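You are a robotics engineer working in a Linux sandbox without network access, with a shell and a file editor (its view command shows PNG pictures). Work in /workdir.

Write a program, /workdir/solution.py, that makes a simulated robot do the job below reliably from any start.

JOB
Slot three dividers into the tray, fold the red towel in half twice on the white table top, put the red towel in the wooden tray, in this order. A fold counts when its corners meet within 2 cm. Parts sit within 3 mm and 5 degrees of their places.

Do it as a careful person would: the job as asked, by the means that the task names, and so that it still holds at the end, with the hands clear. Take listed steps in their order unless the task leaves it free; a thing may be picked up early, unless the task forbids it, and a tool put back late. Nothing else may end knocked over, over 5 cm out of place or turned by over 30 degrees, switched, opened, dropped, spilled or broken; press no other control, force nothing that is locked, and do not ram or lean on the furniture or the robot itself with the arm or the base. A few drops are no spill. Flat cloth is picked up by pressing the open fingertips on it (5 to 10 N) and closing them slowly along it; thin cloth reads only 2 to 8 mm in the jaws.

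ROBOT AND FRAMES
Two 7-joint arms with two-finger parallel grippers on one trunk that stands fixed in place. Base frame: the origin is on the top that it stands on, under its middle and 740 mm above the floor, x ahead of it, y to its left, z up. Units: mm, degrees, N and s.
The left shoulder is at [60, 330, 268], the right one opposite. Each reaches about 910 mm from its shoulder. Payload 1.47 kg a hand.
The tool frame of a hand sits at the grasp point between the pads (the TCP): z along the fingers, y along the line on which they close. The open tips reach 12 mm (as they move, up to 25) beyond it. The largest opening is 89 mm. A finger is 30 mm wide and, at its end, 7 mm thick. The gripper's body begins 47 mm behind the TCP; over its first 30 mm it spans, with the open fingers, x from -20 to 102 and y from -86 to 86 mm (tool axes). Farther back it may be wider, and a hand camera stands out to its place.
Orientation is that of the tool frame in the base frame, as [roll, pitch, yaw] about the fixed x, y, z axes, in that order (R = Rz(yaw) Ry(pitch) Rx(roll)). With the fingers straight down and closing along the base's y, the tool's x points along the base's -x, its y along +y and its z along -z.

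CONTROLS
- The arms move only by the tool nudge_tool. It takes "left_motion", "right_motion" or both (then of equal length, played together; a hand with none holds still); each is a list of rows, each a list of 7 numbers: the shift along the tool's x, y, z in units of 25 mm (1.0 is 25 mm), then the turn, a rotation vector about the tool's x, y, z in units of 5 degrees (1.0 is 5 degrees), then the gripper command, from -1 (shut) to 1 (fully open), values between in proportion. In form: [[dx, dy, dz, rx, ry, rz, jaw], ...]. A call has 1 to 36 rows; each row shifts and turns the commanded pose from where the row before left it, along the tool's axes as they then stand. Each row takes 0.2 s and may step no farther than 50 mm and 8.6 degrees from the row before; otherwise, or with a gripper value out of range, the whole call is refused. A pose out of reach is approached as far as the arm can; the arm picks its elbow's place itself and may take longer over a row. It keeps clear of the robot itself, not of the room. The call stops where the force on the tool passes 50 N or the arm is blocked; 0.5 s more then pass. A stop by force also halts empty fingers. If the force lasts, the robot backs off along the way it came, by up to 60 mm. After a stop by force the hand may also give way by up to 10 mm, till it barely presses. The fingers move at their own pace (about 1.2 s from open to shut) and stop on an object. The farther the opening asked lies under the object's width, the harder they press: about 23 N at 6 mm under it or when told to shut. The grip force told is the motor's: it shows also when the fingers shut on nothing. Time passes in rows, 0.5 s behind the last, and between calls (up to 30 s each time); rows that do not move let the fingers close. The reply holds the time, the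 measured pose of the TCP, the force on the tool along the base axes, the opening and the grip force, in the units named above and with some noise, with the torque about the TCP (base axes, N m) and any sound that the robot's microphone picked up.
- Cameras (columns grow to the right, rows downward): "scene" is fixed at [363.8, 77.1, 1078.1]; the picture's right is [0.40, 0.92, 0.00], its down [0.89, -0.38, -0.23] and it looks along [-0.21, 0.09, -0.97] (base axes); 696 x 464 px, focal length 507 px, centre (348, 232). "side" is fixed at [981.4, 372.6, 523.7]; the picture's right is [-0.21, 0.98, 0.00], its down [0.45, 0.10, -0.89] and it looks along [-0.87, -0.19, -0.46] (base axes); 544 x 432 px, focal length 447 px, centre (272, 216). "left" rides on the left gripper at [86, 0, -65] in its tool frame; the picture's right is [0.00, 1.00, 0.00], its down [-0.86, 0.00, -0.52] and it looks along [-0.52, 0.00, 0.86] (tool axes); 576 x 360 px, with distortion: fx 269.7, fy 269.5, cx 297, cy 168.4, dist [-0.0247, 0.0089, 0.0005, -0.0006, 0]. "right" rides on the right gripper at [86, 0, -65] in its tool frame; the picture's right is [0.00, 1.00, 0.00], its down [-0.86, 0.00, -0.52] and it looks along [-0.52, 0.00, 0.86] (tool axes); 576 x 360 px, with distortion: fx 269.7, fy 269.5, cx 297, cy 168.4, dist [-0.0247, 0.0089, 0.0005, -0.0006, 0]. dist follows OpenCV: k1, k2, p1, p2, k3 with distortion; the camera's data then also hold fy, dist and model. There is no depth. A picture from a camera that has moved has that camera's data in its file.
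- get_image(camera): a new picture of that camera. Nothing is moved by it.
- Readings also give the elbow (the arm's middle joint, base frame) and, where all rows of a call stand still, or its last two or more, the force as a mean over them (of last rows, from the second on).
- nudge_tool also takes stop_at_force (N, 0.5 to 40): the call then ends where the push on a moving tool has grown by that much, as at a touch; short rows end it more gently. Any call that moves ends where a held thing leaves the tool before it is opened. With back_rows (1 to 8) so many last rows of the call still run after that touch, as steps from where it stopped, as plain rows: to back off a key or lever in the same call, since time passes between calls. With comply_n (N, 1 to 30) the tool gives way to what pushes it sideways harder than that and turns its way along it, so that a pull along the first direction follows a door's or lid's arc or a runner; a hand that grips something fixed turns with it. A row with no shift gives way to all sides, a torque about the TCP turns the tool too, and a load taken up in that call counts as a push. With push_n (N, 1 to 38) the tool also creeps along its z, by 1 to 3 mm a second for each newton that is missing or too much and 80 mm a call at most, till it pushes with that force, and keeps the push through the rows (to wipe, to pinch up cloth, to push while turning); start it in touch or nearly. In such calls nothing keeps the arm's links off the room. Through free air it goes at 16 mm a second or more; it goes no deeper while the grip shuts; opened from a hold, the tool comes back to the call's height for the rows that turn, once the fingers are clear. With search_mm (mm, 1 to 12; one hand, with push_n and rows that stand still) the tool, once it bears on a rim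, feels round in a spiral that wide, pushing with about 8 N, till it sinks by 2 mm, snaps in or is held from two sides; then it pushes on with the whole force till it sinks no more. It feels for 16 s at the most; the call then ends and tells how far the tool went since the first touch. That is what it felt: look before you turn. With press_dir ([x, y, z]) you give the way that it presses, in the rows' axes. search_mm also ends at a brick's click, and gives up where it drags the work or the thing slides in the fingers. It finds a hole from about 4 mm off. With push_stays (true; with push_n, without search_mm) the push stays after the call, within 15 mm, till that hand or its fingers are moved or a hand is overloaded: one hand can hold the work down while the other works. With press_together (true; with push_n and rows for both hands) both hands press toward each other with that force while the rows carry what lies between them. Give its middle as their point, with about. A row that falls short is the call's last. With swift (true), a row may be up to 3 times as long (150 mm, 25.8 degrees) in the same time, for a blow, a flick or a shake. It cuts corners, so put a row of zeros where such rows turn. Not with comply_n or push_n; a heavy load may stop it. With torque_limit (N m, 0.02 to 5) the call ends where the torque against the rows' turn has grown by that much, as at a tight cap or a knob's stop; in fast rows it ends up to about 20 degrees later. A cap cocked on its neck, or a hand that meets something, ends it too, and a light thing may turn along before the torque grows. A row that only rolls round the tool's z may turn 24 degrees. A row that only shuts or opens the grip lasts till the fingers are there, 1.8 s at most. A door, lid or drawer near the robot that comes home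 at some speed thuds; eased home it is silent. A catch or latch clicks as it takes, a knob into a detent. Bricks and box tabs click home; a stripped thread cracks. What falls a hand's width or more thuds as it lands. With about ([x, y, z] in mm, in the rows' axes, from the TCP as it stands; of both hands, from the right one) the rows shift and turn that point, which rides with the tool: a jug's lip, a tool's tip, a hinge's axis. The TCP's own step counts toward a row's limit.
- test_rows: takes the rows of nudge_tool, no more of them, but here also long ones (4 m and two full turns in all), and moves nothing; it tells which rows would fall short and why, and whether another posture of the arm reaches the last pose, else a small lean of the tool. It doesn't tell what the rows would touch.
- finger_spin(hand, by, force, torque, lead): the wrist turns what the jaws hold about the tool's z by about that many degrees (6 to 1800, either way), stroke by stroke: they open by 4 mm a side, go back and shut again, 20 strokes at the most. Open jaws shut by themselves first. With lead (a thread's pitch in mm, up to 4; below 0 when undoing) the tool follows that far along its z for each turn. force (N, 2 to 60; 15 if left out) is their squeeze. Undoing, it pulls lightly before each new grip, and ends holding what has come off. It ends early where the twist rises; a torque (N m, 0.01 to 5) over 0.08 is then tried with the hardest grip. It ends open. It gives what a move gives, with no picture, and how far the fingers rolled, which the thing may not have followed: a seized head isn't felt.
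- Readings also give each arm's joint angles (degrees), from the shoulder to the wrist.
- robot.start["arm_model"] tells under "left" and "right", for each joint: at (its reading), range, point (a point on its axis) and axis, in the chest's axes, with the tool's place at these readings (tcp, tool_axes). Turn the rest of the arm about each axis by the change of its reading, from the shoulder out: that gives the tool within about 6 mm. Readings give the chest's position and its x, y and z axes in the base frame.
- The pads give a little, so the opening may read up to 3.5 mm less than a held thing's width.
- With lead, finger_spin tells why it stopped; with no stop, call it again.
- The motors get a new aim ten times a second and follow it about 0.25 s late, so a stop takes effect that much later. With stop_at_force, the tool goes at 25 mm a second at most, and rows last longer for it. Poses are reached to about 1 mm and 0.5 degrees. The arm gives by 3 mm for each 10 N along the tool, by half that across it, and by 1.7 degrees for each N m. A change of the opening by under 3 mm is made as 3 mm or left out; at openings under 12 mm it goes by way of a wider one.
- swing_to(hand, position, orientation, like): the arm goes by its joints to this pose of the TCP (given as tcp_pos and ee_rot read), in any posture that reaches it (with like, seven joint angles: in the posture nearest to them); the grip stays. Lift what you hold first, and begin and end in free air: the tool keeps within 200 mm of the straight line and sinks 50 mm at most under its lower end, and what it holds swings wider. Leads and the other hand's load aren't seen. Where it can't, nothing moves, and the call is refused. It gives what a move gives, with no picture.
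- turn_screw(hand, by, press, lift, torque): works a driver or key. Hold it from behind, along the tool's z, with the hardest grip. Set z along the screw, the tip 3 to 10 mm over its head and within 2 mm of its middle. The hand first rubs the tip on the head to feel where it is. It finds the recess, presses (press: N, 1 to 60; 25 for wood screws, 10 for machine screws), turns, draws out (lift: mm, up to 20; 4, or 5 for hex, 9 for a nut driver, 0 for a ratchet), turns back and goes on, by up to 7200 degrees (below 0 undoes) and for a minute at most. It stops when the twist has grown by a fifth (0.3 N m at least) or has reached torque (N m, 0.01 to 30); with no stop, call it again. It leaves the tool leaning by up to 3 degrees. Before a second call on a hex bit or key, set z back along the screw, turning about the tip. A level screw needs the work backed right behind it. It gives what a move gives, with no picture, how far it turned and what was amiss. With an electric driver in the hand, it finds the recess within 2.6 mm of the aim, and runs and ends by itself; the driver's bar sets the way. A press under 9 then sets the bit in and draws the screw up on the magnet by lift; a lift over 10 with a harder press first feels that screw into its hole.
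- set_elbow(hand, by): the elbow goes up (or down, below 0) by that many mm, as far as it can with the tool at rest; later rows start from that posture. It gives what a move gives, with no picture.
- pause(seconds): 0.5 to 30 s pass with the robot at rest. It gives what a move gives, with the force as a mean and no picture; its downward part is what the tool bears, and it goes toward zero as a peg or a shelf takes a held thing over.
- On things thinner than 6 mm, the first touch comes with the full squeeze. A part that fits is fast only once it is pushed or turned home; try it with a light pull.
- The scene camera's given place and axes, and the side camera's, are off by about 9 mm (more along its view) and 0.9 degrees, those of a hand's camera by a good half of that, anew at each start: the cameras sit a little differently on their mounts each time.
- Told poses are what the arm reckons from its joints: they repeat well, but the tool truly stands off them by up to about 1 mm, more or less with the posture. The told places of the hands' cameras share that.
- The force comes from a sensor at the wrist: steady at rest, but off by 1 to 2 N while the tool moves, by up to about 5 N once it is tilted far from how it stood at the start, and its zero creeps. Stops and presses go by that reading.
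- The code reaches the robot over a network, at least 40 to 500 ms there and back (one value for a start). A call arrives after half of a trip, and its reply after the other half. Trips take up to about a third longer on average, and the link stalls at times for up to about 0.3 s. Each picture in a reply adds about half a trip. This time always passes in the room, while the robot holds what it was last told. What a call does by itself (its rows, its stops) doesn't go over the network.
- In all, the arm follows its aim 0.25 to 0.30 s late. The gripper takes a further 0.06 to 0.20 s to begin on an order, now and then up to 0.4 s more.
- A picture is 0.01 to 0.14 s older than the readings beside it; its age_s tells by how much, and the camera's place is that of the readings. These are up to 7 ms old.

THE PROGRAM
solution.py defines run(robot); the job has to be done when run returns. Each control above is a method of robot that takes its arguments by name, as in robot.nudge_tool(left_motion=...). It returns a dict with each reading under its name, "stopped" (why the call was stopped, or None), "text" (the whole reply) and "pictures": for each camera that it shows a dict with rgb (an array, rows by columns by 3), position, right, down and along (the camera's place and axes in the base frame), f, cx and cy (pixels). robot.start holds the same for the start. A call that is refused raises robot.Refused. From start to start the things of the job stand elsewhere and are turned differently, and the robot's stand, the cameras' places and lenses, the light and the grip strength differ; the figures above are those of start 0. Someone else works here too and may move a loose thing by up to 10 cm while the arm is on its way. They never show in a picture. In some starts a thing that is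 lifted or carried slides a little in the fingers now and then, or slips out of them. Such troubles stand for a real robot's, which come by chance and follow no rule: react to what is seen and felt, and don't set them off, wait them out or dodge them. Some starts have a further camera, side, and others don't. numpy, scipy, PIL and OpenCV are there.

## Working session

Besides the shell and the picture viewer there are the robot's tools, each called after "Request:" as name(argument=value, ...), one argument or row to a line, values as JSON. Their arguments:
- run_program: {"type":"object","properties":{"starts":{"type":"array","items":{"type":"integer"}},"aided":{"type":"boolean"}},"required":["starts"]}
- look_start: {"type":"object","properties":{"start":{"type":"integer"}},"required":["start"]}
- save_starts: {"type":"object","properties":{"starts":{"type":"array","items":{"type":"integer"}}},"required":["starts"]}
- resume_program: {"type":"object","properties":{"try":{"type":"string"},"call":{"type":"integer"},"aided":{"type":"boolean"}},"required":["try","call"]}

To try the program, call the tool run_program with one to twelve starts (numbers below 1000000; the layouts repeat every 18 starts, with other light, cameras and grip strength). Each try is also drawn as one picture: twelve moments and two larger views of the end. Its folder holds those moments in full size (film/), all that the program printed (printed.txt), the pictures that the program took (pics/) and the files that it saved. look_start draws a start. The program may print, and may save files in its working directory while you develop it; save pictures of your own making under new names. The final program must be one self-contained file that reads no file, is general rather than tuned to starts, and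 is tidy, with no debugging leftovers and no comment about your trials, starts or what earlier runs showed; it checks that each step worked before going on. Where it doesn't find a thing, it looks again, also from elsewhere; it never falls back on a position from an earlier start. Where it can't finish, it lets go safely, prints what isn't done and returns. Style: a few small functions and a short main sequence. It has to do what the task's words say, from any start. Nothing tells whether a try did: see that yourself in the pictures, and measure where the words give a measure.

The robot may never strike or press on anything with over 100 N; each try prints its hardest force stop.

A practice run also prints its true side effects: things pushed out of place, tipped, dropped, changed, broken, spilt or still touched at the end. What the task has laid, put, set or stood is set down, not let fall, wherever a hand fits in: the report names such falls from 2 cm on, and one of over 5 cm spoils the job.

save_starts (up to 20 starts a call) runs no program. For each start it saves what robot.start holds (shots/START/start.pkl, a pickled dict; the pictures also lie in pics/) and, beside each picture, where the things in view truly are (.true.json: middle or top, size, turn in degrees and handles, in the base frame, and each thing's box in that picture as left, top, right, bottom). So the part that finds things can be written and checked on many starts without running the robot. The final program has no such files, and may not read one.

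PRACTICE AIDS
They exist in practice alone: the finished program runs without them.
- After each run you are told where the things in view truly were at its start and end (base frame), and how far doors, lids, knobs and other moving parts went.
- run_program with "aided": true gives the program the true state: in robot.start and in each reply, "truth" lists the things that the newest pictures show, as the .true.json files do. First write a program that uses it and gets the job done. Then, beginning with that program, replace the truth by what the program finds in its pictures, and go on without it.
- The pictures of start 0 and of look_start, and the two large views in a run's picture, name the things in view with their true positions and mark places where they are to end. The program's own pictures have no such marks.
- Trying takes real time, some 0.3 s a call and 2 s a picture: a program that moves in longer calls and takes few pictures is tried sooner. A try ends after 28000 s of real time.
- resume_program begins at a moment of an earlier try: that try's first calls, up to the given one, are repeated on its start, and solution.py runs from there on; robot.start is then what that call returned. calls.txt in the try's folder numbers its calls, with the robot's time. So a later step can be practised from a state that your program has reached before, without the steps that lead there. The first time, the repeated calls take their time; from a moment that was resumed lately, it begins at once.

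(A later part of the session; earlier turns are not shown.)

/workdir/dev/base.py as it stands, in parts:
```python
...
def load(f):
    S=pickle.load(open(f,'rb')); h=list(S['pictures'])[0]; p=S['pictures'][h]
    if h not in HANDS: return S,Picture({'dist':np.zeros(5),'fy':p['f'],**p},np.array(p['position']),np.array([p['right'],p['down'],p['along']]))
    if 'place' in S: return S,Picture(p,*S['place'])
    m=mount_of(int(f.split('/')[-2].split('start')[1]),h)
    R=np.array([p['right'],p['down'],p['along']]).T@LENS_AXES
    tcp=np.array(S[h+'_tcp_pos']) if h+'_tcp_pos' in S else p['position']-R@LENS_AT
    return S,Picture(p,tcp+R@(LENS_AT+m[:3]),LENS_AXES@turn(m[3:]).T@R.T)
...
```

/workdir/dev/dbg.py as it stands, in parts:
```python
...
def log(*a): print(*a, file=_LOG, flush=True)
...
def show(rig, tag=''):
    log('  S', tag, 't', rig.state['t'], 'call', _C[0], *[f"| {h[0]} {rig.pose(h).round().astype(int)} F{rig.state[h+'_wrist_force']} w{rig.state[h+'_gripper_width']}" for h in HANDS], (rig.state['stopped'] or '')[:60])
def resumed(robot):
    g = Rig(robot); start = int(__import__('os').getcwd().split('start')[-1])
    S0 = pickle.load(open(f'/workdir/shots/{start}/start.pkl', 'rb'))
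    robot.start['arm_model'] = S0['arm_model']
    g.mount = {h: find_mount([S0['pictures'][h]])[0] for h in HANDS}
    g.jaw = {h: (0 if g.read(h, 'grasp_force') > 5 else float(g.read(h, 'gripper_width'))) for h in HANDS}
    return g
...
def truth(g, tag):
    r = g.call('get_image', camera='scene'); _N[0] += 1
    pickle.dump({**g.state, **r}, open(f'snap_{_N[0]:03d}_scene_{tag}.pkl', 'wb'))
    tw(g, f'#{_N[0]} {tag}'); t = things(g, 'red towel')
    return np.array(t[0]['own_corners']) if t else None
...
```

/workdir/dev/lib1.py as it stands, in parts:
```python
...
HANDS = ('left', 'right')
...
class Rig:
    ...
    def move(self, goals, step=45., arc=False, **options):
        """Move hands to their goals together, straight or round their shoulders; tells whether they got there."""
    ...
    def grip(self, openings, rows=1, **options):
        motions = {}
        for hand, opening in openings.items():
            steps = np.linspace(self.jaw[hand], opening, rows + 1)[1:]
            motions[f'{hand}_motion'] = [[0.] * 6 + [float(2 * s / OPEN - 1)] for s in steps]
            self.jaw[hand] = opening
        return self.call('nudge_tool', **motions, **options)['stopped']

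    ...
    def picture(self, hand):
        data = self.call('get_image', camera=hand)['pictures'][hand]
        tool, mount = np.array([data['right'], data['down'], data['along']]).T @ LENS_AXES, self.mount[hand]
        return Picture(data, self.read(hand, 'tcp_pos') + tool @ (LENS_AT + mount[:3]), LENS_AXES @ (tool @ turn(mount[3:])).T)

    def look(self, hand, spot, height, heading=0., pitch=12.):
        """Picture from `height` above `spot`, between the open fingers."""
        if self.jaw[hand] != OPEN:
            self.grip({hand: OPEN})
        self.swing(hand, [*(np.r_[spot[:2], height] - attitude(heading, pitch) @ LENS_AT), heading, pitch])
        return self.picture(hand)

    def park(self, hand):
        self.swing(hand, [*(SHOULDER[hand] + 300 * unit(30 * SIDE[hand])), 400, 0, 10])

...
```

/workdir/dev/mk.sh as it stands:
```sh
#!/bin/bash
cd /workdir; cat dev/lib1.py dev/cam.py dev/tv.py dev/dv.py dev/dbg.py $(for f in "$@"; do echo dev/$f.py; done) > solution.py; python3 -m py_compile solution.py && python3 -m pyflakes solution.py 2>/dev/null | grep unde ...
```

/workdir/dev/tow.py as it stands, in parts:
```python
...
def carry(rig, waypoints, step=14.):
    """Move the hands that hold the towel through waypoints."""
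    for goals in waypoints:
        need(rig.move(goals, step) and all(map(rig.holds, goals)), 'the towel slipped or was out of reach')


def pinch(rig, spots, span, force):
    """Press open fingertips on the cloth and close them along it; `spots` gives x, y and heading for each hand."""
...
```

```bash
cd /workdir; cat dev/dv.py; cat dev/div.py; cat dev/base.py dev/ov.py dev/sv.py dev/lg.py
```

```text
# ---------------------------------------------------------------- seeing the tray and the dividers
TRAY, DIVIDER = box(374, 215, 40), np.r_[box(198, 6, 40), box(190, 6, 48)]
SLOTS = (147.5, 112.5, 77.5)                          # from the tray's middle
Tray = namedtuple('Tray', 'middle heading')           # the heading leads toward the slots
Divider = namedtuple('Divider', 'middle axes share')  # axes: length, thickness and height, as of a tool that holds its faces
Hold = namedtuple('Hold', 'hand offset pitch by_edges')


def best_patch(pic, image, z, spot, reach, sizes, pull=0.):
    """Contrast, middle, heading and width of the level rectangle that stands out most; `pull` favours one through `spot`."""
    s = np.arange(-reach, reach + 1, 2.)
    plan = np.float32(np.nan_to_num(pick(image, pic.project(lifted(spot + grid(s, s), z))), nan=.3))
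    found = []
    for heading in range(-90, 90, 2):
        turned = cv2.warpAffine(plan, cv2.getRotationMatrix2D((reach / 2, reach / 2), -heading, 1), plan.shape)
        for size in sizes:
            cells = np.int32(size)[::-1] // 4 * 2 + 1
            inner, outer = (cv2.boxFilter(turned, -1, n, normalize=False) for n in (cells, cells + 10))
            contrast = inner / cells.prod() - (outer - inner) / ((cells + 10).prod() - cells.prod())
            i, j = np.unravel_index(np.argmax(contrast - pull * np.abs(s)), plan.shape)
            found.append((contrast[i, j] - pull * abs(s[j]), contrast[i, j], spot + quadrant(heading) @ s[[i, j]], heading, size[1]))
    return max(found, key=lambda patch: patch[0])[1:]


def see_tray(pic, known=None):
    """The tray in a picture, or None. Its slots lie at the end with the pale ribs, or at the same end as known."""
    spot = known.middle if known else pic.hit([[297, 168]], 40)[0, :2]
    contrast, middle, heading, _ = best_patch(pic, pic.brown, 40, spot, 380 if known else 520, [(376, 216)])
    log('tray', contrast, middle, heading) #D
    if contrast < .4:
        return None
    outline = along(outline_of(pic, TRAY, np.r_[middle, 20], turn([0, 0, heading])), 3)

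    def model(q):
        return pic.project(np.r_[q[:2], 20] + outline @ turn([0, 0, q[2]]).T)

    q, _ = fit_edges([(-cv2.blur(pic.brown, (3, 3)), model)], np.r_[middle, heading], (14, 5), .05, .1)
    q, share = fit_edges([(pic.gray, model)], q, (3, 1.5), .05, 4)
    log('rim', np.round(q, 2).tolist(), share) #D
    if known:
        return Tray(q[:2], heading_near(q[2], known.heading))
    ribs = grid(np.arange(66, 160, 2), [-95, -92, 92, 95])
    lights = [pick(pic.colour[0], pic.project(lifted(q[:2] + ribs @ quadrant(q[2] + end).T, 38))) for end in (0, 180)]
    ripples = [np.nan_to_num(np.diff(light, axis=0)).std() for light in lights]
    log('ribs', ripples) #D
    return Tray(q[:2], q[2] + 180 * np.argmax(ripples))


def fit_divider(pics, middle, axes, reaches, prior, shine=0.):
    """Refine a divider's place on its outline; `prior` holds back its shift, its turn and how much thicker it may look.

    `shine` lets brightness count beside colour, for a dark background.
    """
    def model(pic):
        outline = along(outline_of(pic, DIVIDER, middle, axes), 3, 5)
        return lambda q: pic.project(middle + (q[:3] + outline * [1, 1 + q[6] / 6, 1] @ turn(q[3:6]).T) @ axes.T)

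    images = [-np.minimum(pic.pale, 1 if not shine else .7) - shine * pic.gray / np.percentile(pic.gray, 90) for pic in pics]
    for reach in reaches:
        q, share = fit_edges(list(zip(images, map(model, pics))), np.zeros(7), [reach], np.array(prior), .08)
        middle, axes = middle + axes @ q[:3], axes @ turn(q[3:6])
    return Divider(middle, axes, share)


def in_slot(tray, slot):
    """A divider as it sits in a slot, its length pointing away from the robot."""
    heading = heading_near(tray.heading + 90, 90 * np.sign(tray.middle[1]))
    return Divider(np.r_[tray.middle + slot * unit(tray.heading), 30], attitude(heading), 1.)


def is_seated(pic, place):
    """Whether a divider's top edge shows all along a slot, and no farther."""
    x = np.arange(-106, 107.)
    top = pick(pic.pale, pic.project(place.middle + lifted(grid(x, np.arange(-3, 4)), -24) @ place.axes.T)).max(1) > .2
    log('seated', top[np.abs(x) < 92].mean(), x[top].min(initial=0), x[top].max(initial=0)) #D
    return top[np.abs(x) < 92].mean() > .9 and top[np.abs(x) > 101].sum() < 3


def spot_divider(pic, spot, reach, seated, pull=0.):
    """Rough middle, heading and width of a divider that isn't one of the seated ones, or None."""
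    image = np.clip(pic.pale / .6, 0, 1)
    for middle, axes, _ in seated:
        cv2.fillConvexPoly(image, cv2.convexHull(np.int32(pic.project(middle + box(204, 12, 52) @ axes.T))), 0)
    contrast, *patch = best_patch(pic, image, 30, spot, reach, ((214, 7), (214, 20), (200, 34), (182, 44)), pull)
    log('spot', contrast, *patch) #D
    return patch if contrast > .35 else None


def held_divider(pic, tcp, axes, hold):
    """The divider in the fingers, from its edges and the front end that the hand's own camera sees."""
    x, axes = np.arange(10, 88, .5), axes @ turn([0, -hold.pitch, 0])
    middle, bottom = (20, 23) if hold.by_edges else (25, 49)
    strip = pick(pic.pale, pic.project(tcp + lifted(grid(x, [-1, 0, 1]), bottom) @ axes.T)).mean(1)
    end = x[np.argmax(np.cumsum(np.clip(np.nan_to_num(strip), 0, .6) - .25))]
    return fit_divider([pic], tcp + axes @ [end - 99, 0, middle], axes @ turn([90 * hold.by_edges, 0, 0]), (8, 4, 2), [.02, .1, .1, 1, .1, .1, 30], 2)


# ---------------------------------------------------------------- handling the dividers
# `side` is 1 where the tray stands on the left and -1 where it stands on the right.
CARRY = 200.    # height at which a divider clears all things, even if it hangs askew


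def lookouts(rig, side):
    """Pictures from high up that cover the table between them."""
    near, far = HANDS[::side]
    for hand, x, y in ((near, 390, -40), (near, 380, 330), (near, 330, 620), (near, 520, 100), (far, 390, -330)):
        rig.stand_clear(OTHER[hand])
        yield rig.look(hand, [x, y * side], 450)


def find_tray(rig):
    for x in (400, 330, 480):
        for hand in HANDS:
            tray = see_tray(rig.look(hand, [x, 480 * SIDE[hand]], 500))
            if tray:
                return see_tray(rig.look(hand, tray.middle + [0, 60 * SIDE[hand]], 420, 90 * SIDE[hand])) or tray
    raise Setback('the tray is not in view')


def inspect_tray(rig, tray):
    """The tray as it stands now, the dividers that are seated in it by their slots, and the picture."""
    side = int(np.sign(tray.middle[1]))
    for height in (330, 450, 330, 330):
        above = in_slot(tray, SLOTS[1]).middle + in_slot(tray, 0).axes @ [60, 0, 0]
        pic = rig.look(HANDS[::side][0], above, height, 90 * side)
        seen = see_tray(pic, tray)
        if seen and np.linalg.norm(seen.middle - tray.middle) < 25:
            return seen, {slot: in_slot(seen, slot) for slot in SLOTS if is_seated(pic, in_slot(seen, slot))}, pic
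        tray = seen or find_tray(rig)
    raise Setback('the tray is not in view')


def pose_for(hold, middle, axes):
    """The tool's pose that holds a divider that way; `axes` are the divider's length, the way between the fingers and the way along them."""
    return pose_of(hold.hand, middle + axes @ [hold.offset, 0, -20 if hold.by_edges else -25], axes @ turn([0, hold.pitch, 0]))


def best_grasp(side, divider):
    """How to take a divider, and the tool's pose for it: by its edges if it lies flat, else by its faces."""
    by_edges, found = abs(divider.axes[2, 1]) > .7, []
    hands, down = HANDS[::-side if by_edges else side], divider.axes[:, 1 if by_edges else 2]
    for (offset, pitch), hand, way in product(((30, 0), (60, 0), (80, -20)), hands, (1, -1)):
        x, z, hold = divider.axes[:, 0] * way, down * -np.sign(down[2]), Hold(hand, offset, pitch, by_edges)
        pose = pose_for(hold, divider.middle, np.c_[x, np.cross(z, x), z])
        wrist, camera = backed(pose, 180)[:2], pose[:2] + 105 * x[:2]
        own, twist = wrist - SHOULDER[hand], abs(wrap(pose[3] - bearing(wrist - SHOULDER[hand])))
        room = min(0, np.hypot(*own) - 215, 700 - np.hypot(*own), np.linalg.norm(wrist - SHOULDER[OTHER[hand]]) - 148, 2 * (145 - twist),
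                   np.hypot(*wrist) - 140, max(wrist[0] - 65, wrist[1] * SIDE[hand]),
                   *[np.linalg.norm(point - post) - 105 for post in (0, *SHOULDER.values()) for point in (camera, pose[:2])])
        found.append((hands.index(hand) + offset / 100 - pitch / 10 + twist / 1000 - room, hold, pose))
    return min(found, key=lambda grasp: grasp[0])[1:]


def locate_divider(rig, side, patch, seated):
    """Look at a divider from right above it, and from both sides too if it doesn't stand upright."""
    near, far = HANDS[::side]
    hand = near if np.linalg.norm(patch[0] - SHOULDER[near]) < 720 else far
    rig.stand_clear(OTHER[hand])

    def view(across):
        ahead = wrap(heading, 180) if np.linalg.norm(spot - SHOULDER[hand]) > 300 else heading_near(heading, bearing(spot - SHOULDER[hand]))
        return rig.look(hand, spot + quadrant(ahead) @ [30, across], 260, ahead, 20)

    for _ in range(3):
        spot, heading, _ = patch
        pic = view(0)
        patch = spot_divider(pic, spot, 260, seated, .004) or spot_divider(pic, spot, 260, seated)
        need(patch, 'a divider was lost from view')
        if np.linalg.norm(patch[0] - spot) < 12 and abs(wrap(patch[1] - heading, 180)) < 15:
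            break
    spot, heading, width = patch
    if width < 25:
        return fit_divider([pic], np.r_[spot, 29], attitude(heading), (14, 7, 3, 2), [.02, .05, 3, 9, 3, .05, .1])
    pics = [pic, view(70), view(-70)]
    fits = [fit_divider(pics, pic.hit(pic.project(np.r_[spot, 30]), z)[0], attitude(heading, 0, roll), (22, 12, 6, 3, 2), [.02] * 6 + [9])
            for z in (5, 30, 55) for roll in (-45, 0, 45, 90)]
    return max(fits, key=lambda fit: fit.share)


def backed(pose, distance):
    return np.r_[pose[:3] - distance * attitude(*pose[3:])[:, 2], pose[3:]]


def bring(rig, hand, *poses, arc=False):
    for pose in poses:
        need(rig.move({hand: pose}, 35, arc) and rig.holds(hand), 'a divider slipped or was out of reach')


def hand_over(rig, hold):
    """Pass a divider to the other hand, which takes it by its faces at the free end."""
    giver, taken = hold.hand, Hold(OTHER[hold.hand], 62, 0, False)
    rig.park(taken.hand)
    pose = pose_for(hold, np.array([310, 0, 150]), attitude(180, 0, 45 * hold.by_edges * SIDE[giver]))
    bring(rig, giver, [300, 0, CARRY, rig.pose(giver)[3], hold.pitch], pose)
    for _ in range(3):
        held = held_divider(rig.picture(giver), rig.read(giver, 'tcp_pos'), rig.axes(giver), hold)
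        log('to hand over', held.middle, angles_of(held.axes), held.share); dv(rig) #D
        x, z = -held.axes[:, 0], held.axes[:, 2] * -np.sign(held.axes[2, 2])
        pose = pose_for(taken, held.middle, np.c_[x, np.cross(z, x), z])
        rig.grip({taken.hand: 50})
        rig.swing(taken.hand, backed(pose, 80) + [40, 0, 0, 0, 0, 0])
        rig.move({taken.hand: backed(pose, 60)})
        if rig.move({taken.hand: pose}, 15, stop_at_force=8):
            rig.grip({taken.hand: 0})
        show(rig, 'handed') #D
        if rig.holds(taken.hand):
            withdraw(rig, giver, 70 if hold.by_edges else 40)
            return taken
        withdraw(rig, taken.hand, 50)
        need(rig.holds(giver), 'a divider slipped')
    raise Setback('a divider was missed by the other hand')


def withdraw(rig, hand, opening):
    """Open a hand and take it away from the other one."""
    rig.grip({hand: opening})
    rig.move({hand: backed(rig.pose(hand), 70)}, 25)
    rig.move({hand: [300, 160 * SIDE[hand], 300, rig.pose(hand)[3]]})
    rig.stand_clear(hand)


def fetch_divider(rig, side, pic, seated):
    """Get a divider that isn't seated into the hand on the tray's side, upright and held by its faces."""
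    near, far = HANDS[::side]
    patches = (spot_divider(pic, pic.hit([[297, 168]], 30)[0, :2], 460, seated) for pic in chain([pic], lookouts(rig, side)))
    patch = next(filter(None, patches), None)
    need(patch, 'no further divider is in view')
    divider = locate_divider(rig, side, patch, seated)
    hold, pose = best_grasp(side, divider)
    hand, width, opening = (hold.hand, 47, 64) if hold.by_edges else (hold.hand, 6, 26)
    log('divider', divider.middle, divider.share, hold, pose); dv(rig) #D
    rig.stand_clear(OTHER[hand])
    rig.jaw[hand] = opening
    rig.swing(hand, backed(pose, 90))
    need(rig.move({hand: backed(pose, 40)}, 25), 'a divider is out of reach')
    rig.move({hand: backed(pose, -3 * hold.by_edges)}, 5 if hold.by_edges else 12, stop_at_force=3 if hold.by_edges else 6)
    if hold.by_edges:
        rig.move({hand: backed(rig.pose(hand), 3)})
    rig.grip({hand: 0})
    show(rig, 'gripped') #D
    if abs(rig.read(hand, 'gripper_width') - width) > 4:
        rig.grip({hand: opening})
    rig.shift(hand, CARRY, 20)
    need(rig.holds(hand), 'a divider was missed')
    while hold.by_edges or hold.pitch or hold.hand == far:
        hold = hand_over(rig, hold)
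    return hold


def insert_divider(rig, hold, tray, slot):
    """Lower the held divider into a slot; where it lands on a rim or rib, lift it, look again and try a little to the side."""
    hand, side, lever = hold.hand, SIDE[hold.hand], 0
    if rig.pose(hand)[1] * side < 200:
        bring(rig, hand, [360, 220 * side, CARRY, 10 * side], arc=True)
    for along, across in ((0, 0), (0, 0), (1.5, 0), (0, 1.7), (0, -1.7), (3, 0), (1.5, 3), (1.5, -3)):
        for _ in range(3):
            place, known = in_slot(tray, slot), tray
            rig.swing(hand, [*(place.middle[:2] + 30 * place.axes[:2, 0]), CARRY, bearing(place.axes[:, 0]), 10])
            need(rig.holds(hand), 'a divider slipped')
            pic = rig.picture(hand)
            tray = see_tray(pic, known)
            need(tray, 'the tray was lost from view')
            if np.linalg.norm(tray.middle - known.middle) < 10:
                break
        tcp, axes, place = rig.read(hand, 'tcp_pos'), rig.axes(hand), in_slot(tray, slot)
        held = held_divider(pic, tcp, axes, hold)
        log('held', axes.T @ (held.middle - tcp), Rotation.from_matrix(axes.T @ held.axes).as_rotvec(degrees=True), held.share, 'place', place.middle); dv(rig, hand) #D
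        need(held.share > .5 and (tcp - held.middle) @ held.axes[:, 2] > -41 and abs(held.axes[:, 0] @ axes[:, 2]) < .25, 'a divider slid in the fingers')
        back = place.axes @ held.axes.T
        seat = place.middle + place.axes @ [-along * np.sign(lever), across, 0] + back @ (tcp - held.middle)
        above, below = (pose_of(hand, seat + [0, 0, z], back @ axes) for z in (44, -4))
        bring(rig, hand, above, above)
        log('above', rig.pose(hand) - above) #D
        before = rig.read(hand, 'wrist_torque')
        rig.move({hand: below}, 4, stop_at_force=10)
        lever = (rig.read(hand, 'wrist_torque') - before) @ place.axes[:, 1]
        show(rig, 'down %.1f lever %.2f' % (rig.pose(hand)[2] - seat[2], lever)) #D
        if rig.pose(hand)[2] < seat[2] + 8 or not rig.holds(hand):
            return rig.grip({hand: 22})
        rig.move({hand: above}, 15)
    raise Setback('a divider did not go into its slot')


def set_down(rig, hand, tray):
    """Stand a held divider on the tray's free floor, or else lower it to the table's middle, and let go."""
    if SIDE[hand] * tray.middle[1] > 0 and rig.read(hand, 'gripper_width') < 10:
        heading = heading_near(tray.heading, 0)
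        pose = [*(tray.middle - 55 * unit(tray.heading) + 35 * unit(heading)), CARRY, heading]
    else:
        pose = [320, 120 * np.sign(tray.middle[1]), CARRY, -40 * SIDE[hand]]
    rig.shift(hand, CARRY)
    rig.swing(hand, pose)
    if rig.holds(hand):
        rig.shift(hand, 20, 5, stop_at_force=6)
        show(rig, 'set down') #D
        rig.grip({hand: rig.read(hand, 'gripper_width') + 20})


def slot_dividers(rig, tray):
    """Fill the tray's slots; gives the tray as it stands then."""
    side = int(np.sign(tray.middle[1]))
    for _ in range(14):
        for hand in HANDS:
            if rig.pose(hand)[2] < 140:
                rig.shift(hand, 150, 20)
        rig.stand_clear(HANDS[::side][1])
        tray, seated, pic = inspect_tray(rig, tray)
        if len(seated) == len(SLOTS):
            return tray
        try:
            hold = fetch_divider(rig, side, pic, list(seated.values()))
            insert_divider(rig, hold, tray, next(slot for slot in SLOTS if slot not in seated))
        except Setback as setback:
            log('SETBACK', setback, rig.state['t'], _C[0]) #D
            for hand in rig.holders():
                set_down(rig, hand, tray)
    raise Setback('the dividers are not all in their slots')
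import sys,pickle,glob,time,os
sys.path.insert(0,'/workdir/dev')
exec(''.join(open(f'/workdir/dev/{n}.py').read() for n in ('lib1','cam','tv','dv')))
LOG=[]
def log(*a): LOG.append(' '.join(map(str,a)))
from mont import mont
np.set_printoptions(precision=1,suppress=True,linewidth=200)
_M={}
def mount_of(st,h):
    if (st,h) not in _M: _M[st,h]=find_mount([pickle.load(open(f'/workdir/shots/{st}/start.pkl','rb'))['pictures'][h]])[0]
    return _M[st,h]
def load(f):
    S=pickle.load(open(f,'rb')); h=list(S['pictures'])[0]; p=S['pictures'][h]
    if h not in HANDS: return S,Picture({'dist':np.zeros(5),'fy':p['f'],**p},np.array(p['position']),np.array([p['right'],p['down'],p['along']]))
    if 'place' in S: return S,Picture(p,*S['place'])
    m=mount_of(int(f.split('/')[-2].split('start')[1]),h)
    R=np.array([p['right'],p['down'],p['along']]).T@LENS_AXES
    tcp=np.array(S[h+'_tcp_pos']) if h+'_tcp_pos' in S else p['position']-R@LENS_AT
    return S,Picture(p,tcp+R@(LENS_AT+m[:3]),LENS_AXES@turn(m[3:]).T@R.T)
def own(S):
    T=[t for t in S.get('truth',[]) if t['name']=='red towel']
    return np.array(T[0]['own_corners']) if T else None
def ortho(pic,c,S,res=1.,z=2.,ang=0):
    s=np.arange(-S/2,S/2,res); g=grid(s,s)@turn([0,0,ang])[:2,:2].T
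    uv=pic.project(lifted(g+c[:2],z)).astype(np.float32); rgb=pic.data['rgb']
    return np.clip(cv2.remap(np.ascontiguousarray(rgb[:,:,::-1]),uv[...,0],uv[...,1],cv2.INTER_LINEAR)*(210/np.percentile(rgb,90)),0,255).astype(np.uint8)
def files(runs,pats):
    return [f for r in runs.split(',') for d in sorted(glob.glob('/workdir/runs/'+r)) for f in sorted(glob.glob(d+'/snap_*')) if any(p in f.split('/')[-1] for p in pats.split(','))]
# ortho views: ov.py runs cols pats size res [cx]
exec(open('/workdir/dev/base.py').read())
cols=int(sys.argv[2]); S=int(sys.argv[4]) if len(sys.argv)>4 else 600; res=float(sys.argv[5]) if len(sys.argv)>5 else 2.
ims=[];labs=[]
for f in files(sys.argv[1],sys.argv[3]):
    s,pic=load(f); C=own(s); o=towel_outline(pic)
    c=(o.min(0)+o.max(0))/2 if o is not None else np.array([300,0.])
    im=ortho(pic,c,S,res)
    if C is not None:
        for i,q in enumerate(pic.hit(pic.project(C),2)):
            u,v=((q[:2]-c+S/2)/res).astype(int)[::-1].tolist()
            cv2.circle(im,(u,v),2,(0,255,0),-1); cv2.putText(im,str(i),(u+5,v),0,.5,(255,0,0),1)
    ims.append(im); labs.append(f.split('/')[-2].split('_start')[1]+' '+f.split('/')[-1][5:-4].replace('left','L').replace('right','R')+' @%d,%d'%(c[0],c[1]))
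mont(ims,'/workdir/view/a.png',cols,1,labs)
# raw snaps: sv.py runs cols pats scale
exec(open('/workdir/dev/base.py').read())
cols=int(sys.argv[2]); sc=float(sys.argv[4]) if len(sys.argv)>4 else 1
ims=[];labs=[]
for f in files(sys.argv[1],sys.argv[3]):
    s,pic=load(f); C=own(s); im=pic.data['rgb'][:,:,::-1]; k=sc*(.78 if 'scene' in f else 1)
    im=cv2.resize(np.clip(im*(200/np.percentile(im,90)),0,255).astype(np.uint8),None,fx=k,fy=k,interpolation=cv2.INTER_AREA)
    if C is not None:
        for i,(u,v) in enumerate((pic.project(C)*k).clip(-999,2999).astype(int).tolist()):
            cv2.circle(im,(u,v),2,(0,255,0),-1); cv2.putText(im,str(i),(u+5,v),0,.5,(255,0,0),1)
    ims.append(im); labs.append(f.split('/')[-2].split('_start')[1]+' '+f.split('/')[-1][5:-4])
mont(ims,'/workdir/view/a.png',cols,1,labs)
# compact log: lg.py runs regex-to-keep
import sys,glob,re
for d in [d for r in sys.argv[1].split(',') for d in sorted(glob.glob('/workdir/runs/'+r))]:
    out=[]
    for l in open(d+'/log.txt'):
        if not re.search(sys.argv[2],l): continue
        l=re.sub(r'F\[[^]]*\]|array|np\.\w+|\.0\b','',l); l=re.sub(r'(\d\d\.\d)\d+',r'\1',l); l=re.sub(r',? +',' ',l).strip()
        out.append(l[:int(sys.argv[3]) if len(sys.argv)>3 else 140])
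    print('---',d.split('/')[-1]); print('\n'.join(out))
```

```bash
cd /workdir; python3 - <<'E'
import json
for t in json.load(open('shots/0/pics/000_scene.true.json')) if False else []: print(t)
import glob
fs=glob.glob('shots/0/**/*.true.json',recursive=True); print(fs)
print(json.dumps(json.load(open([f for f in fs if 'scene' in f][0])))[:3000])
E
cat runs/040_start8/log.txt | cut -c1-200 | tail -70
```

```text
['shots/0/pics/000_side.true.json', 'shots/0/pics/000_scene.true.json', 'shots/0/pics/000_right.true.json', 'shots/0/pics/000_left.true.json']
{"time_s": 0.0, "things": [{"name": "tray divider", "centre": [280.0, -180.0, 30.0], "size": [198.0, 6.0, 48.0], "yaw": 178.0, "tilt": 0, "foot_top_z": [6.0, 54.0], "box": [195, 314, 235, 409]}, {"name": "tray divider", "centre": [281.0, -140.0, 30.0], "size": [198.0, 6.0, 48.0], "yaw": 178.0, "tilt": 0, "foot_top_z": [6.0, 54.0], "box": [213, 306, 249, 396]}, {"name": "tray divider", "centre": [282.0, -100.0, 30.0], "size": [198.0, 6.0, 48.0], "yaw": 178.0, "tilt": 0, "foot_top_z": [6.0, 54.0], "box": [232, 299, 261, 369]}, {"name": "red towel", "centre": [234.0, 113.0, 22.0], "corners": [[70.0, 68.0, 1.0], [234.0, -25.0, 17.0], [349.0, 187.0, 27.0], [249.0, 229.0, 1.0]], "top_z": 71.0, "own_corners": [[336.0, 174.0, 1.0], [249.0, 229.0, 1.0], [83.0, 60.0, 1.0], [291.0, 15.0, 1.0]], "lies_open": 0.28, "box": [272, 223, 398, 325]}, {"name": "white table top", "top": [100.0, 200.0, 0.0], "size": [1280.0, 680.0], "yaw": 90.0}, {"name": "wooden tray", "top": [274.0, 550.0, 6.0], "size": [200.0, 255.0], "yaw": 90.0}, {"name": "wooden tray", "centre": [222.0, 550.0, 20.0], "size": [216.0, 376.0, 40.0], "yaw": 90.0, "tilt": 0, "foot_top_z": [0.0, 40.0], "box": [432, 115, 596, 294]}, {"name": "slotted block", "centre": [281.0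, -140.0, 11.0], "size": [80.0, 120.0, 22.0], "yaw": 178.0, "tilt": 0, "foot_top_z": [0.0, 22.0], "box": [201, 323, 269, 383]}]}
  S half t 242.9 call 4 | l [189 288  82  80   0] F[2.1, -2.5, 0.0] w2.0 | r [189  13  80 -80   0] F[-0.4, 3.1, 0.2] w2.5 
  T #1 half t 242.9 call 5 ([[449, -10, -51], [445, 305, -44], [180, 316, 51], [190, -2, 41]], 0.67, 72.0)
  T #2 run t 249.4 call 9 ([[449, -10, -51], [444, 305, -45], [192, 320, 2], [191, 10, 11]], 0.71, 37.0)
stripe [267. 305.] (array([280.2, 314.7]), 90.59662804746209, 0.2287928096498509)
  T #3 run t 251.7 call 11 ([[449, -10, -51], [444, 305, -45], [192, 320, 2], [191, 10, 11]], 0.71, 37.0)
stripe [278. -10.] (array([282.3,  -9. ]), -89.95109022322387, 0.2394178345334676)
  S pinched t 268.2 call 16 | l [282 293  42  90   0] F[0.6, 0.2, -0.2] w2.8 | r [278  26 155 -90  15] F[0.0, 0.2, 0.6] w88.8 
  S pinched t 284.6 call 21 | l [282 293  42  90   0] F[0.4, 0.1, -0.1] w2.8 | r [285  11  41 270   0] F[-0.3, 0.5, 0.4] w2.8 
stretch 290 [0.3, 0.2, 0.2, 0.2, 1.2]
  S taut t 291.6 call 27 | l [350 295 271  85   0] F[0.4, -0.8, -0.1] w2.8 | r [350   5 270 -85   0] F[-0.4, 1.3, 0.4] w2.8 
  T #4 double t 291.6 call 28 ([[351, -11, 47], [344, 310, 49], [335, 318, 47], [335, 5, 53]], 0.06, 263.0)
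  T #5 double t 297.4 call 31 ([[520, -12, 26], [517, 309, 28], [507, 318, 27], [503, 5, 33]], 0.08, 243.0)
  S laid t 303.6 call 32 | l [226 292  40  85   0] F[1.2, 0.6, 0.0] w2.8 | r [223  10  42 -85   0] F[-0.1, 0.1, 0.8] w2.8 
  T #6 landed t 303.6 call 33 ([[415, -11, 2], [416, 312, 1], [414, 321, 1], [415, -6, 1]], 0.49, 32.0)
  T #7 landed t 303.6 call 34 ([[415, -11, 2], [416, 312, 1], [414, 321, 1], [415, -6, 1]], 0.49, 32.0)
  T #8 run t 314.9 call 41 ([[415, -11, 2], [416, 312, 1], [414, 321, 1], [415, -6, 1]], 0.51, 9.0)
```

View /workdir/start0/pics/000_scene.png

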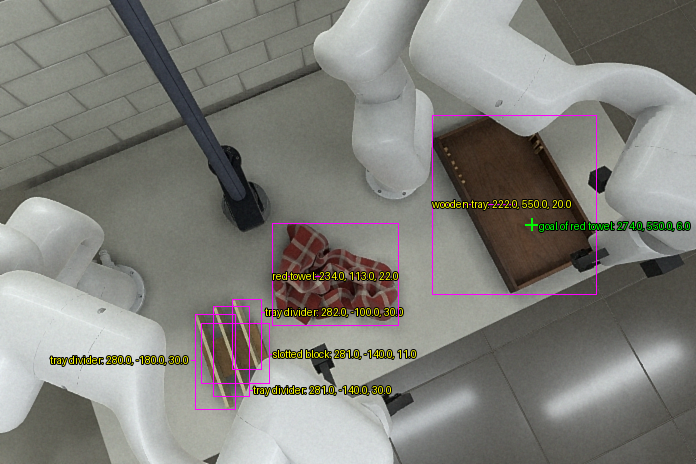

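```bash
cd /workdir; cat > dev/xr.py <<'E'
@guarded
def run(robot):
    rig = resumed(robot); rig.truth = robot.start.get('truth', [])
    side = 1; near, far = HANDS[::side]
    C = truth(rig, 'start')
    top, edge = 316., -8.
    xn, xf = 218., 396.
    def at(y, z, roll=0):
        return {near: [xn, y * side, z, 0, 0, roll * side], far: [xf, y * side, z, 0, 0, roll * side]}
    log(pinch(rig, {near: [xn, top - 22, 0], far: [xf, top - 22, 0]}, 46, 8)); truth(rig, 'pinched')
    rig.picture(far, 'pinched')
    carry(rig, [at(top - 50, 70), at(edge + 160, 152, 10)], 14)
    truth(rig, 'up'); rig.picture(far, 'up')
    carry(rig, [at(edge + 80, 78, 30)], 10)
    truth(rig, 'short'); rig.picture(far, 'short')
    carry(rig, [at(edge + 22, 34, 40)], 8)
    truth(rig, 'laid'); rig.picture(far, 'laid'); show(rig)
    rig.grip(dict.fromkeys(HANDS, 30), 4)
    truth(rig, 'open'); rig.picture(far, 'open')
    rig.move(at(edge - 25, 75, 40), 10)
    rig.move(at(30, 220))
    rig.park(far); rig.look(near, [380, 80], 300)
E
dev/mk.sh tow xr
```

```text
(no output)
```

Request:
resume_program(
  try="040_start8",
  call=169,
  aided=true,
)

```text
start 8: the program ran to its end; ended at 329 s after 7 calls; force stops 0; side effects: none; picture: runs/065_start8/film.png
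truly, at the start (base frame, mm): tray divider middle [262.0, -159.0, 30.0], turned 145.0 degrees; tray divider middle [284.0, -126.0, 30.0], turned 145.0 degrees; tray divider middle [307.0, -93.0, 30.0], turned 145.0 degrees; red towel middle [210.0, 162.0, 20.0], its own corners [[270.0, 258.0, 1.0], [165.0, 260.0, 3.0], [83.0, 53.0, 1.0], [297.0, 104.0, 1.0]], 28% lying open; white table top top [100.0, 200.0, 0.0], turned 90.0 degrees; wooden tray top [274.0, 550.0, 6.0], turned 90.0 degrees; wooden tray middle [222.0, 550.0, 20.0], turned 90.0 degrees; slotted block middle [284.0, -126.0, 11.0], turned 145.0 degrees
truly, at the end (base frame, mm): tray divider middle [262.0, -159.0, 30.0], turned 145.0 degrees; tray divider middle [284.0, -126.0, 30.0], turned 145.0 degrees; tray divider middle [307.0, -93.0, 30.0], turned 145.0 degrees; red towel middle [312.0, 154.0, 2.0], its own corners [[415.0, -11.0, 2.0], [416.0, 312.0, 1.0], [414.0, 321.0, 1.0], [415.0, -6.0, 1.0]], 51% lying open; white table top top [100.0, 200.0, 0.0], turned 90.0 degrees; wooden tray top [274.0, 550.0, 6.0], turned 90.0 degrees; wooden tray middle [222.0, 550.0, 20.0], turned 90.0 degrees; slotted block middle [284.0, -126.0, 11.0], turned 145.0 degrees
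crashed
```

```bash
cd /workdir; cat runs/065_start8/log.txt | cut -c1-250
```

```text
  T #1 start t 315.0 call 1 ([[415, -11, 2], [416, 312, 1], [414, 321, 1], [415, -6, 1]], 0.51, 9.0, 'spread', 332)
REFUSED right [396. 294. 120.   0.   0.   0.] it found no way there; nothing moved
SHORT 328.0 right hand out of reach, approached as far as the arm can: row 4 (row 4: the arm would meet the other arm; short by 38.0 mm and 0.0 degrees)
SHORT 329.4 right hand out of reach, approached as far as the arm can: row 1 (row 1: the arm would meet the other arm; short by 25.0 mm and 0.0 degrees)
Traceback (most recent call last):
  File "solution.py", line 654, in run
    try: f(robot)
         ~^^^^^^^
  File "solution.py", line 1010, in run
    log(pinch(rig, {near: [xn, top - 22, 0], far: [xf, top - 22, 0]}, 46, 8)); truth(rig, 'pinched')
        ~~~~~^^^^^^^^^^^^^^^^^^^^^^^^^^^^^^^^^^^^^^^^^^^^^^^^^^^^^^^^^^^^^^^
  File "solution.py", line 691, in pinch
    need(rig.move(at(48), 25), 'the hand did not reach the towel')
    ~~~~^^^^^^^^^^^^^^^^^^^^^^^^^^^^^^^^^^^^^^^^^^^^^^^^^^^^^^^^^^
  File "solution.py", line 24, in need
    raise Setback(otherwise)
<run_path>.Setback: the hand did not reach the towel
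```

```bash
cd /workdir; cat > dev/xr.py <<'E'
@guarded
def run(robot):
    rig = resumed(robot); rig.truth = robot.start.get('truth', [])
    side = 1; near, far = HANDS[::side]
    xn, xf = 216., 398.
    def at(y, z, roll=0):
        return {near: [xn, y * side, z, 180, 0, -roll * side], far: [xf, y * side, z, 0, 0, roll * side]}
    log(pinch(rig, {near: [xn, 14, 180], far: [xf, 14, 0]}, 46, 8)); truth(rig, 'pinched')
    rig.picture(far, 'pinched')
    carry(rig, [at(30, 120), at(80, 250), at(60, 325), at(-5, 325)], 16)
    truth(rig, 'hang'); rig.picture(far, 'hang')
    carry(rig, [at(-5, 310), at(70, 275), at(175, 160)], 12)
    C = truth(rig, 'up'); rig.picture(far, 'up')
    edge = C[1:3, 1].mean()
    carry(rig, [at(edge + 150, 138), at(edge + 85, 72)], 10)
    C = truth(rig, 'short'); rig.picture(far, 'short')
    edge = C[1:3, 1].mean()
    carry(rig, [at(edge + 40, 36, 10)], 8)
    truth(rig, 'laid'); rig.picture(far, 'laid'); show(rig)
    rig.grip(dict.fromkeys(HANDS, 50), 4)
    truth(rig, 'open'); rig.picture(far, 'open')
    rig.move(at(edge + 35, 80, 10), 10)
    rig.move(at(30, 220))
    rig.park(far); rig.look(near, [380, 80], 300)
E
dev/mk.sh tow xr
```

```text
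(no output)
```

Request:
resume_program(
  try="040_start8",
  call=169,
  aided=true,
)

```text
start 8: the program ran to its end; ended at 374 s after 38 calls; force stops 0; side effects: none; picture: runs/066_start8/film.png
truly, at the start (base frame, mm): tray divider middle [262.0, -159.0, 30.0], turned 145.0 degrees; tray divider middle [284.0, -126.0, 30.0], turned 145.0 degrees; tray divider middle [307.0, -93.0, 30.0], turned 145.0 degrees; red towel middle [210.0, 162.0, 20.0], its own corners [[270.0, 258.0, 1.0], [165.0, 260.0, 3.0], [83.0, 53.0, 1.0], [297.0, 104.0, 1.0]], 28% lying open; white table top top [100.0, 200.0, 0.0], turned 90.0 degrees; wooden tray top [274.0, 550.0, 6.0], turned 90.0 degrees; wooden tray middle [222.0, 550.0, 20.0], turned 90.0 degrees; slotted block middle [284.0, -126.0, 11.0], turned 145.0 degrees
truly, at the end (base frame, mm): tray divider middle [262.0, -159.0, 30.0], turned 145.0 degrees; tray divider middle [284.0, -126.0, 30.0], turned 145.0 degrees; tray divider middle [307.0, -93.0, 30.0], turned 145.0 degrees; red towel middle [318.0, 89.0, 7.0], its own corners [[413.0, 44.0, 11.0], [430.0, 29.0, 12.0], [420.0, 10.0, 1.0], [412.0, 62.0, 4.0]], 28% lying open; white table top top [100.0, 200.0, 0.0], turned 90.0 degrees; wooden tray top [274.0, 550.0, 6.0], turned 90.0 degrees; slotted block middle [284.0, -126.0, 11.0], turned 145.0 degrees
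```

```bash
cd /workdir; cat runs/066_start8/log.txt | cut -c1-250; python3 dev/sv.py '066*' 4 right,left 0.7
```

```text
  S pinched t 335.8 call 8 | l [ 215   16   43 -180    0    0] F[1.6, 0.2, -0.3] w3.1 | r [397  13  44   0   0   0] F[-1.5, 0.3, 0.4] w3.9 
True
  T #1 pinched t 335.8 call 9 ([[409, 12, 23], [417, 289, 1], [413, 302, 1], [409, 12, 18]], 0.46, 46.0, 'spread', 290)
  T #2 pinched t 335.8 call 10 ([[409, 12, 23], [417, 289, 1], [413, 302, 1], [409, 12, 18]], 0.46, 46.0, 'spread', 290)
  T #3 hang t 343.9 call 15 ([[411, -5, 304], [419, -18, 27], [418, -17, 2], [411, -4, 299]], 0.06, 328.0, 'spread', 302)
  T #4 hang t 343.9 call 16 ([[411, -5, 304], [418, -17, 26], [417, -16, 2], [411, -5, 299]], 0.06, 328.0, 'spread', 302)
  T #5 up t 350.6 call 20 ([[411, 174, 138], [428, 33, 12], [418, 7, 1], [411, 175, 133]], 0.29, 161.0, 'spread', 216)
  T #6 up t 350.6 call 21 ([[411, 174, 138], [428, 33, 12], [418, 7, 1], [411, 175, 133]], 0.29, 161.0, 'spread', 216)
  T #7 short t 354.8 call 24 ([[412, 104, 51], [428, 33, 12], [418, 8, 1], [412, 105, 46]], 0.3, 76.0, 'spread', 108)
  T #8 short t 354.8 call 25 ([[412, 104, 51], [428, 33, 12], [418, 8, 1], [412, 105, 46]], 0.3, 76.0, 'spread', 108)
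  T #9 laid t 357.4 call 27 ([[411, 62, 16], [430, 29, 12], [420, 9, 1], [411, 63, 11]], 0.28, 41.0, 'spread', 55)
  T #10 laid t 357.4 call 28 ([[411, 62, 16], [430, 29, 12], [420, 9, 1], [411, 63, 11]], 0.28, 41.0, 'spread', 55)
  S  t 357.4 call 28 | l [ 216   60   36 -180    0  -10] F[1.7, 0.7, 0.4] w3.1 | r [398  59  36   0   1  10] F[-1.3, 0.3, 0.2] w3.9 
  T #11 open t 360.1 call 30 ([[413, 44, 12], [430, 29, 12], [420, 10, 1], [412, 62, 4]], 0.28, 41.0, 'spread', 52)
  T #12 open t 360.1 call 31 ([[413, 44, 12], [430, 29, 12], [420, 10, 1], [412, 62, 4]], 0.28, 41.0, 'spread', 52)
  T #13 run t 373.8 call 38 ([[413, 44, 11], [430, 29, 12], [420, 10, 1], [412, 62, 4]], 0.28, 41.0, 'spread', 52)
```

View /workdir/view/a.png

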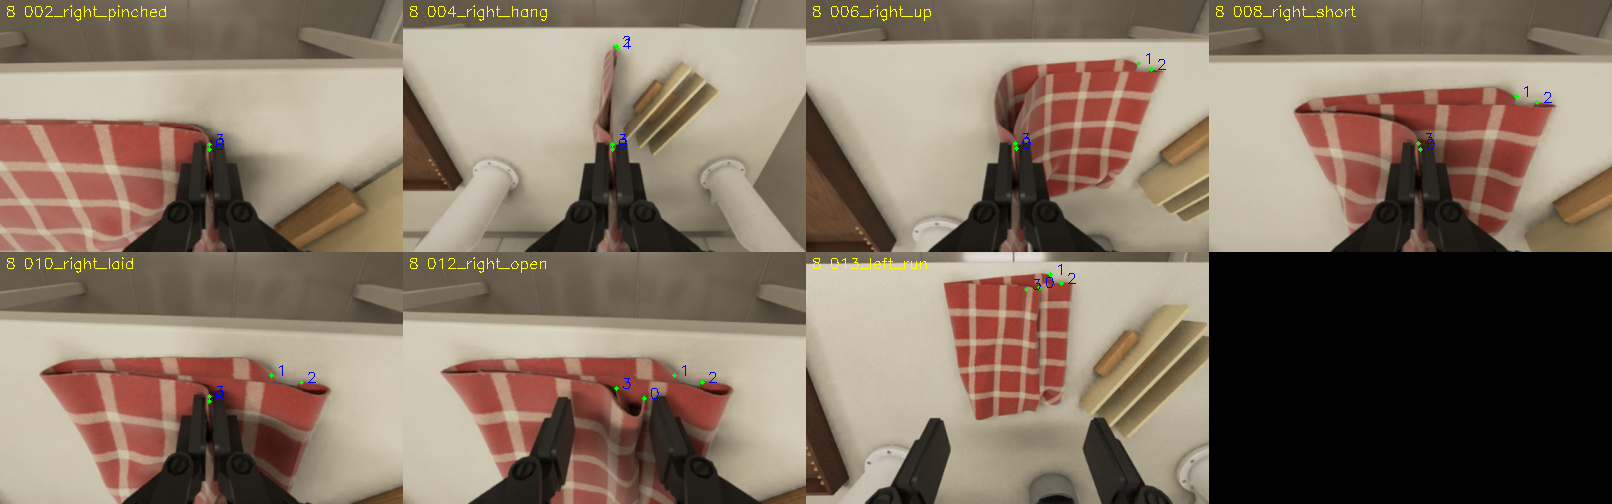

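```bash
cd /workdir; for r in 041 042 043 044 045 046 047 050 051 052 053_start11 060 061 062 063; do for d in runs/${r}*; do echo "--- $d"; grep -E '^  T|VARIANT' $d/log.txt | sed -E "s/ t [0-9.]+ call [0-9]+//; s/, /,/g" | awk '{k=$4; if (k!=p) print; p=k}' | grep -vE 'takelowest|findtowel|park|freecorner|takeedge' | cut -c1-120 | tail -7; done; done 2>/dev/null | head -130
```

```text
--- runs/041_start8
  T #1 run ([[415,-11,2],[416,312,1],[414,321,1],[415,-6,1]],0.51,9.0)
  T #2 pinched ([[418,30,2],[415,278,1],[410,295,1],[416,27,1]],0.42,49.0)
  T #5 up ([[416,147,36],[406,157,42],[411,153,15],[411,153,35]],0.07,195.0)
  T #6 up ([[415,182,6],[408,207,12],[411,185,1],[413,185,5]],0.07,166.0)
  T #7 laid ([[414,149,1],[410,187,9],[410,173,1],[413,166,1]],0.23,51.0)
  T #10 run ([[414,149,1],[410,187,9],[410,173,1],[413,166,1]],0.25,22.0)
--- runs/042_start8
  T #3 up ([[415,145,68],[422,152,86],[421,153,63],[407,152,69]],0.07,229.0)
  T #4 up ([[473,47,51],[483,40,71],[480,41,46],[478,53,51]],0.07,212.0)
  T #7 mid ([[457,51,40],[466,42,59],[466,45,34],[464,57,40]],0.07,206.0)
  T #8 laid ([[425,55,20],[436,44,39],[433,48,14],[433,60,19]],0.07,192.0)
  T #9 laid ([[422,54,20],[433,44,39],[431,48,14],[431,60,19]],0.07,192.0)
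  T #10 laid ([[424,55,20],[435,44,39],[433,48,14],[433,60,19]],0.07,192.0)
  T #11 run ([[493,-3,-726],[470,153,-732],[366,-2,-736],[444,3,-739]],0.28,-675.0)
--- runs/043_start8
  T #1 run ([[415,-11,2],[416,312,1],[414,321,1],[415,-6,1]],0.51,9.0)
VARIANT 0
  T #2 pinched ([[420,25,2],[418,269,1],[416,278,1],[421,30,1]],0.4,35.0)
  T #3 up ([[420,148,51],[412,149,72],[407,147,48],[418,157,54]],0.07,215.0)
  T #4 up ([[421,175,47],[414,174,68],[409,173,44],[419,184,51]],0.07,212.0)
  T #5 laid ([[434,121,1],[425,135,8],[415,150,7],[423,139,5]],0.22,50.0)
  T #7 run ([[434,121,1],[425,136,9],[415,150,8],[422,140,5]],0.25,34.0)
--- runs/044_start8
  T #1 run ([[415,-11,2],[416,312,1],[414,321,1],[415,-6,1]],0.51,9.0)
VARIANT 1
  T #2 pinched ([[413,24,2],[411,282,1],[406,301,1],[413,28,1]],0.43,45.0)
  T #3 up ([[413,154,55],[405,158,58],[389,155,23],[408,161,55]],0.06,215.0)
  T #4 up ([[413,176,51],[405,180,55],[388,178,20],[408,183,51]],0.07,211.0)
  T #5 laid ([[422,114,1],[407,128,1],[398,164,1],[418,123,7]],0.23,46.0)
  T #7 run ([[422,113,1],[408,128,1],[400,163,1],[419,122,7]],0.29,20.0)
--- runs/045_start8
VARIANT 2
  T #2 pinched ([[423,-5,2],[419,306,1],[416,319,1],[421,-2,1]],0.49,27.0)
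  T #3 up ([[421,132,30],[403,176,27],[395,276,2],[357,37,1]],0.29,156.0)
  T #4 up ([[420,206,49],[407,226,53],[379,288,2],[252,87,1]],0.23,181.0)
  T #5 laid ([[431,110,1],[408,148,1],[337,247,1],[253,62,1]],0.33,42.0)
  T #6 laid ([[431,110,1],[408,148,1],[337,247,1],[253,62,1]],0.33,41.0)
  T #7 run ([[429,102,1],[410,152,1],[338,246,1],[250,62,1]],0.34,49.0)
--- runs/046_start8
  T #1 run ([[415,-11,2],[416,312,1],[414,321,1],[415,-6,1]],0.51,9.0)
VARIANT 3
  T #2 pinched ([[415,26,2],[431,262,2],[429,277,1],[416,28,1]],0.4,51.0)
  T #3 up ([[416,146,56],[420,157,77],[424,150,55],[412,153,58]],0.07,217.0)
  T #4 up ([[421,202,48],[427,211,67],[428,210,46],[416,209,50]],0.06,208.0)
  T #5 laid ([[427,119,1],[435,124,6],[435,140,5],[426,129,3]],0.23,49.0)
  T #7 run ([[427,120,1],[435,123,6],[435,140,5],[426,129,3]],0.27,20.0)
--- runs/047_start8
  T #1 pushed ([[428,109,2],[432,93,7],[435,112,2],[424,114,2]],0.26,29.0)
  T #3 jogged ([[428,111,1],[431,101,6],[437,117,4],[426,119,4]],0.26,23.0)
--- runs/050_start8
  T #2 pinched ([[415,25,2],[401,276,3],[405,286,1],[416,29,1]],0.39,50.0)
  T #4 up ([[404,123,73],[364,175,74],[391,152,62],[406,146,75]],0.09,238.0)
  T #5 hang ([[404,122,73],[363,173,74],[390,150,62],[405,144,75]],0.1,238.0)
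  T #6 up ([[404,121,73],[363,173,74],[390,150,62],[405,144,75]],0.1,238.0)
  T #7 over ([[390,-26,23],[364,39,25],[389,13,14],[401,1,25]],0.1,189.0)
  T #8 laid ([[416,178,2],[368,192,1],[418,187,1],[414,179,1]],0.24,48.0)
  T #9 run ([[416,178,2],[368,192,1],[418,186,1],[414,179,1]],0.26,37.0)
--- runs/051_start8
  T #2 pinched ([[441,53,3],[429,268,3],[431,279,1],[439,52,1]],0.42,49.0)
  T #4 up ([[436,143,95],[406,170,79],[410,169,60],[414,171,84]],0.1,236.0)
  T #5 hang ([[436,143,95],[406,170,78],[410,169,60],[414,171,84]],0.1,235.0)
  T #6 up ([[436,142,95],[406,169,78],[410,168,60],[414,171,84]],0.1,235.0)
  T #7 over ([[437,9,50],[407,35,34],[410,34,15],[414,37,40]],0.1,191.0)
  T #8 laid ([[445,206,2],[419,201,1],[417,176,2],[435,196,1]],0.22,48.0)
  T #9 run ([[445,205,2],[419,200,2],[417,175,2],[435,195,1]],0.25,39.0)
--- runs/052_start8
  T #1 start ([[428,111,1],[431,101,6],[437,117,4],[426,119,4]],0.26,23.0)
  T #2 z2 ([[425,121,1],[426,118,6],[434,127,4],[423,128,4]],0.26,22.0)
  T #3 z0 ([[423,143,1],[423,141,6],[431,151,4],[420,151,5]],0.26,21.0)
  T #4 1.5 ([[419,165,1],[421,168,6],[427,173,3],[415,172,4]],0.27,21.0)
  T #5 5 ([[418,186,1],[421,198,1],[425,195,6],[414,193,5]],0.27,20.0)
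--- runs/053_start11
  T #18 setback ([[338,6,374],[318,-70,675],[336,-96,257],[265,-78,144]],0.14,675.0)
  T #39 frontend ([[463,-359,2],[510,-40,1],[234,-21,3],[179,-329,3]],0.82,20.0)
  T #42 double ([[537,-343,84],[531,-27,29],[494,28,30],[464,-270,1]],0.11,242.0)
  T #43 secondfold ([[356,-346,1],[413,-27,3],[406,36,1],[448,-280,1]],0.56,19.0)
  T #70 frontend ([[474,14,1],[461,-301,1],[200,-299,4],[219,1,3]],0.74,33.0)
--- runs/060_start8
--- runs/061_start8
--- runs/062_start8
--- runs/063_start8
  T #1 fourfold ([[400,142,74],[396,241,83],[400,235,71],[392,147,75]],0.17,203.0,'spread',99)
  T #2 laid ([[420,60,1],[401,161,8],[413,154,1],[417,66,14]],0.26,48.0,'spread',103)
  T #3 run ([[420,60,1],[400,165,5],[414,154,1],[417,64,15]],0.27,45.0,'spread',106)
```

```bash
cd /workdir; cat > dev/xr.py <<'E'
@guarded
def run(robot):
    rig = resumed(robot); rig.truth = robot.start.get('truth', [])
    side = 1; near, far = HANDS[::side]
    xn, xf = 218., 397.
    def at(y, z, roll=0):
        return {near: [xn, y * side, z, -135 * side], far: [xf, y * side, z, -45 * side]}
    log(pinch(rig, {near: [xn, 10, -135], far: [xf, 9, -45]}, 70, 7)); truth(rig, 'pinched')
    rig.picture(far, 'pinched'); rig.picture(near, 'pinched')
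    carry(rig, [at(30, 120), at(80, 250), at(60, 360), at(-15, 360)], 20)
    truth(rig, 'hang')
    carry(rig, [at(-15, 345), at(60, 305), at(200, 170)], 12)
    C = truth(rig, 'up'); rig.picture(far, 'up')
    edge = C[1:3, 1].mean()
    carry(rig, [at(edge + 150, 150), at(edge + 70, 75)], 10)
    C = truth(rig, 'short'); rig.picture(far, 'short')
    edge = C[1:3, 1].mean()
    carry(rig, [at(edge + 18, 36)], 8)
    truth(rig, 'laid'); rig.picture(far, 'laid'); show(rig)
    rig.grip(dict.fromkeys(HANDS, 50), 4)
    truth(rig, 'open'); rig.picture(far, 'open')
    rig.move(at(edge + 18, 80), 10)
    rig.move(at(30, 220))
    rig.park(far); rig.look(near, [380, 80], 300)
E
dev/mk.sh tow xr
```

```text
(no output)
```

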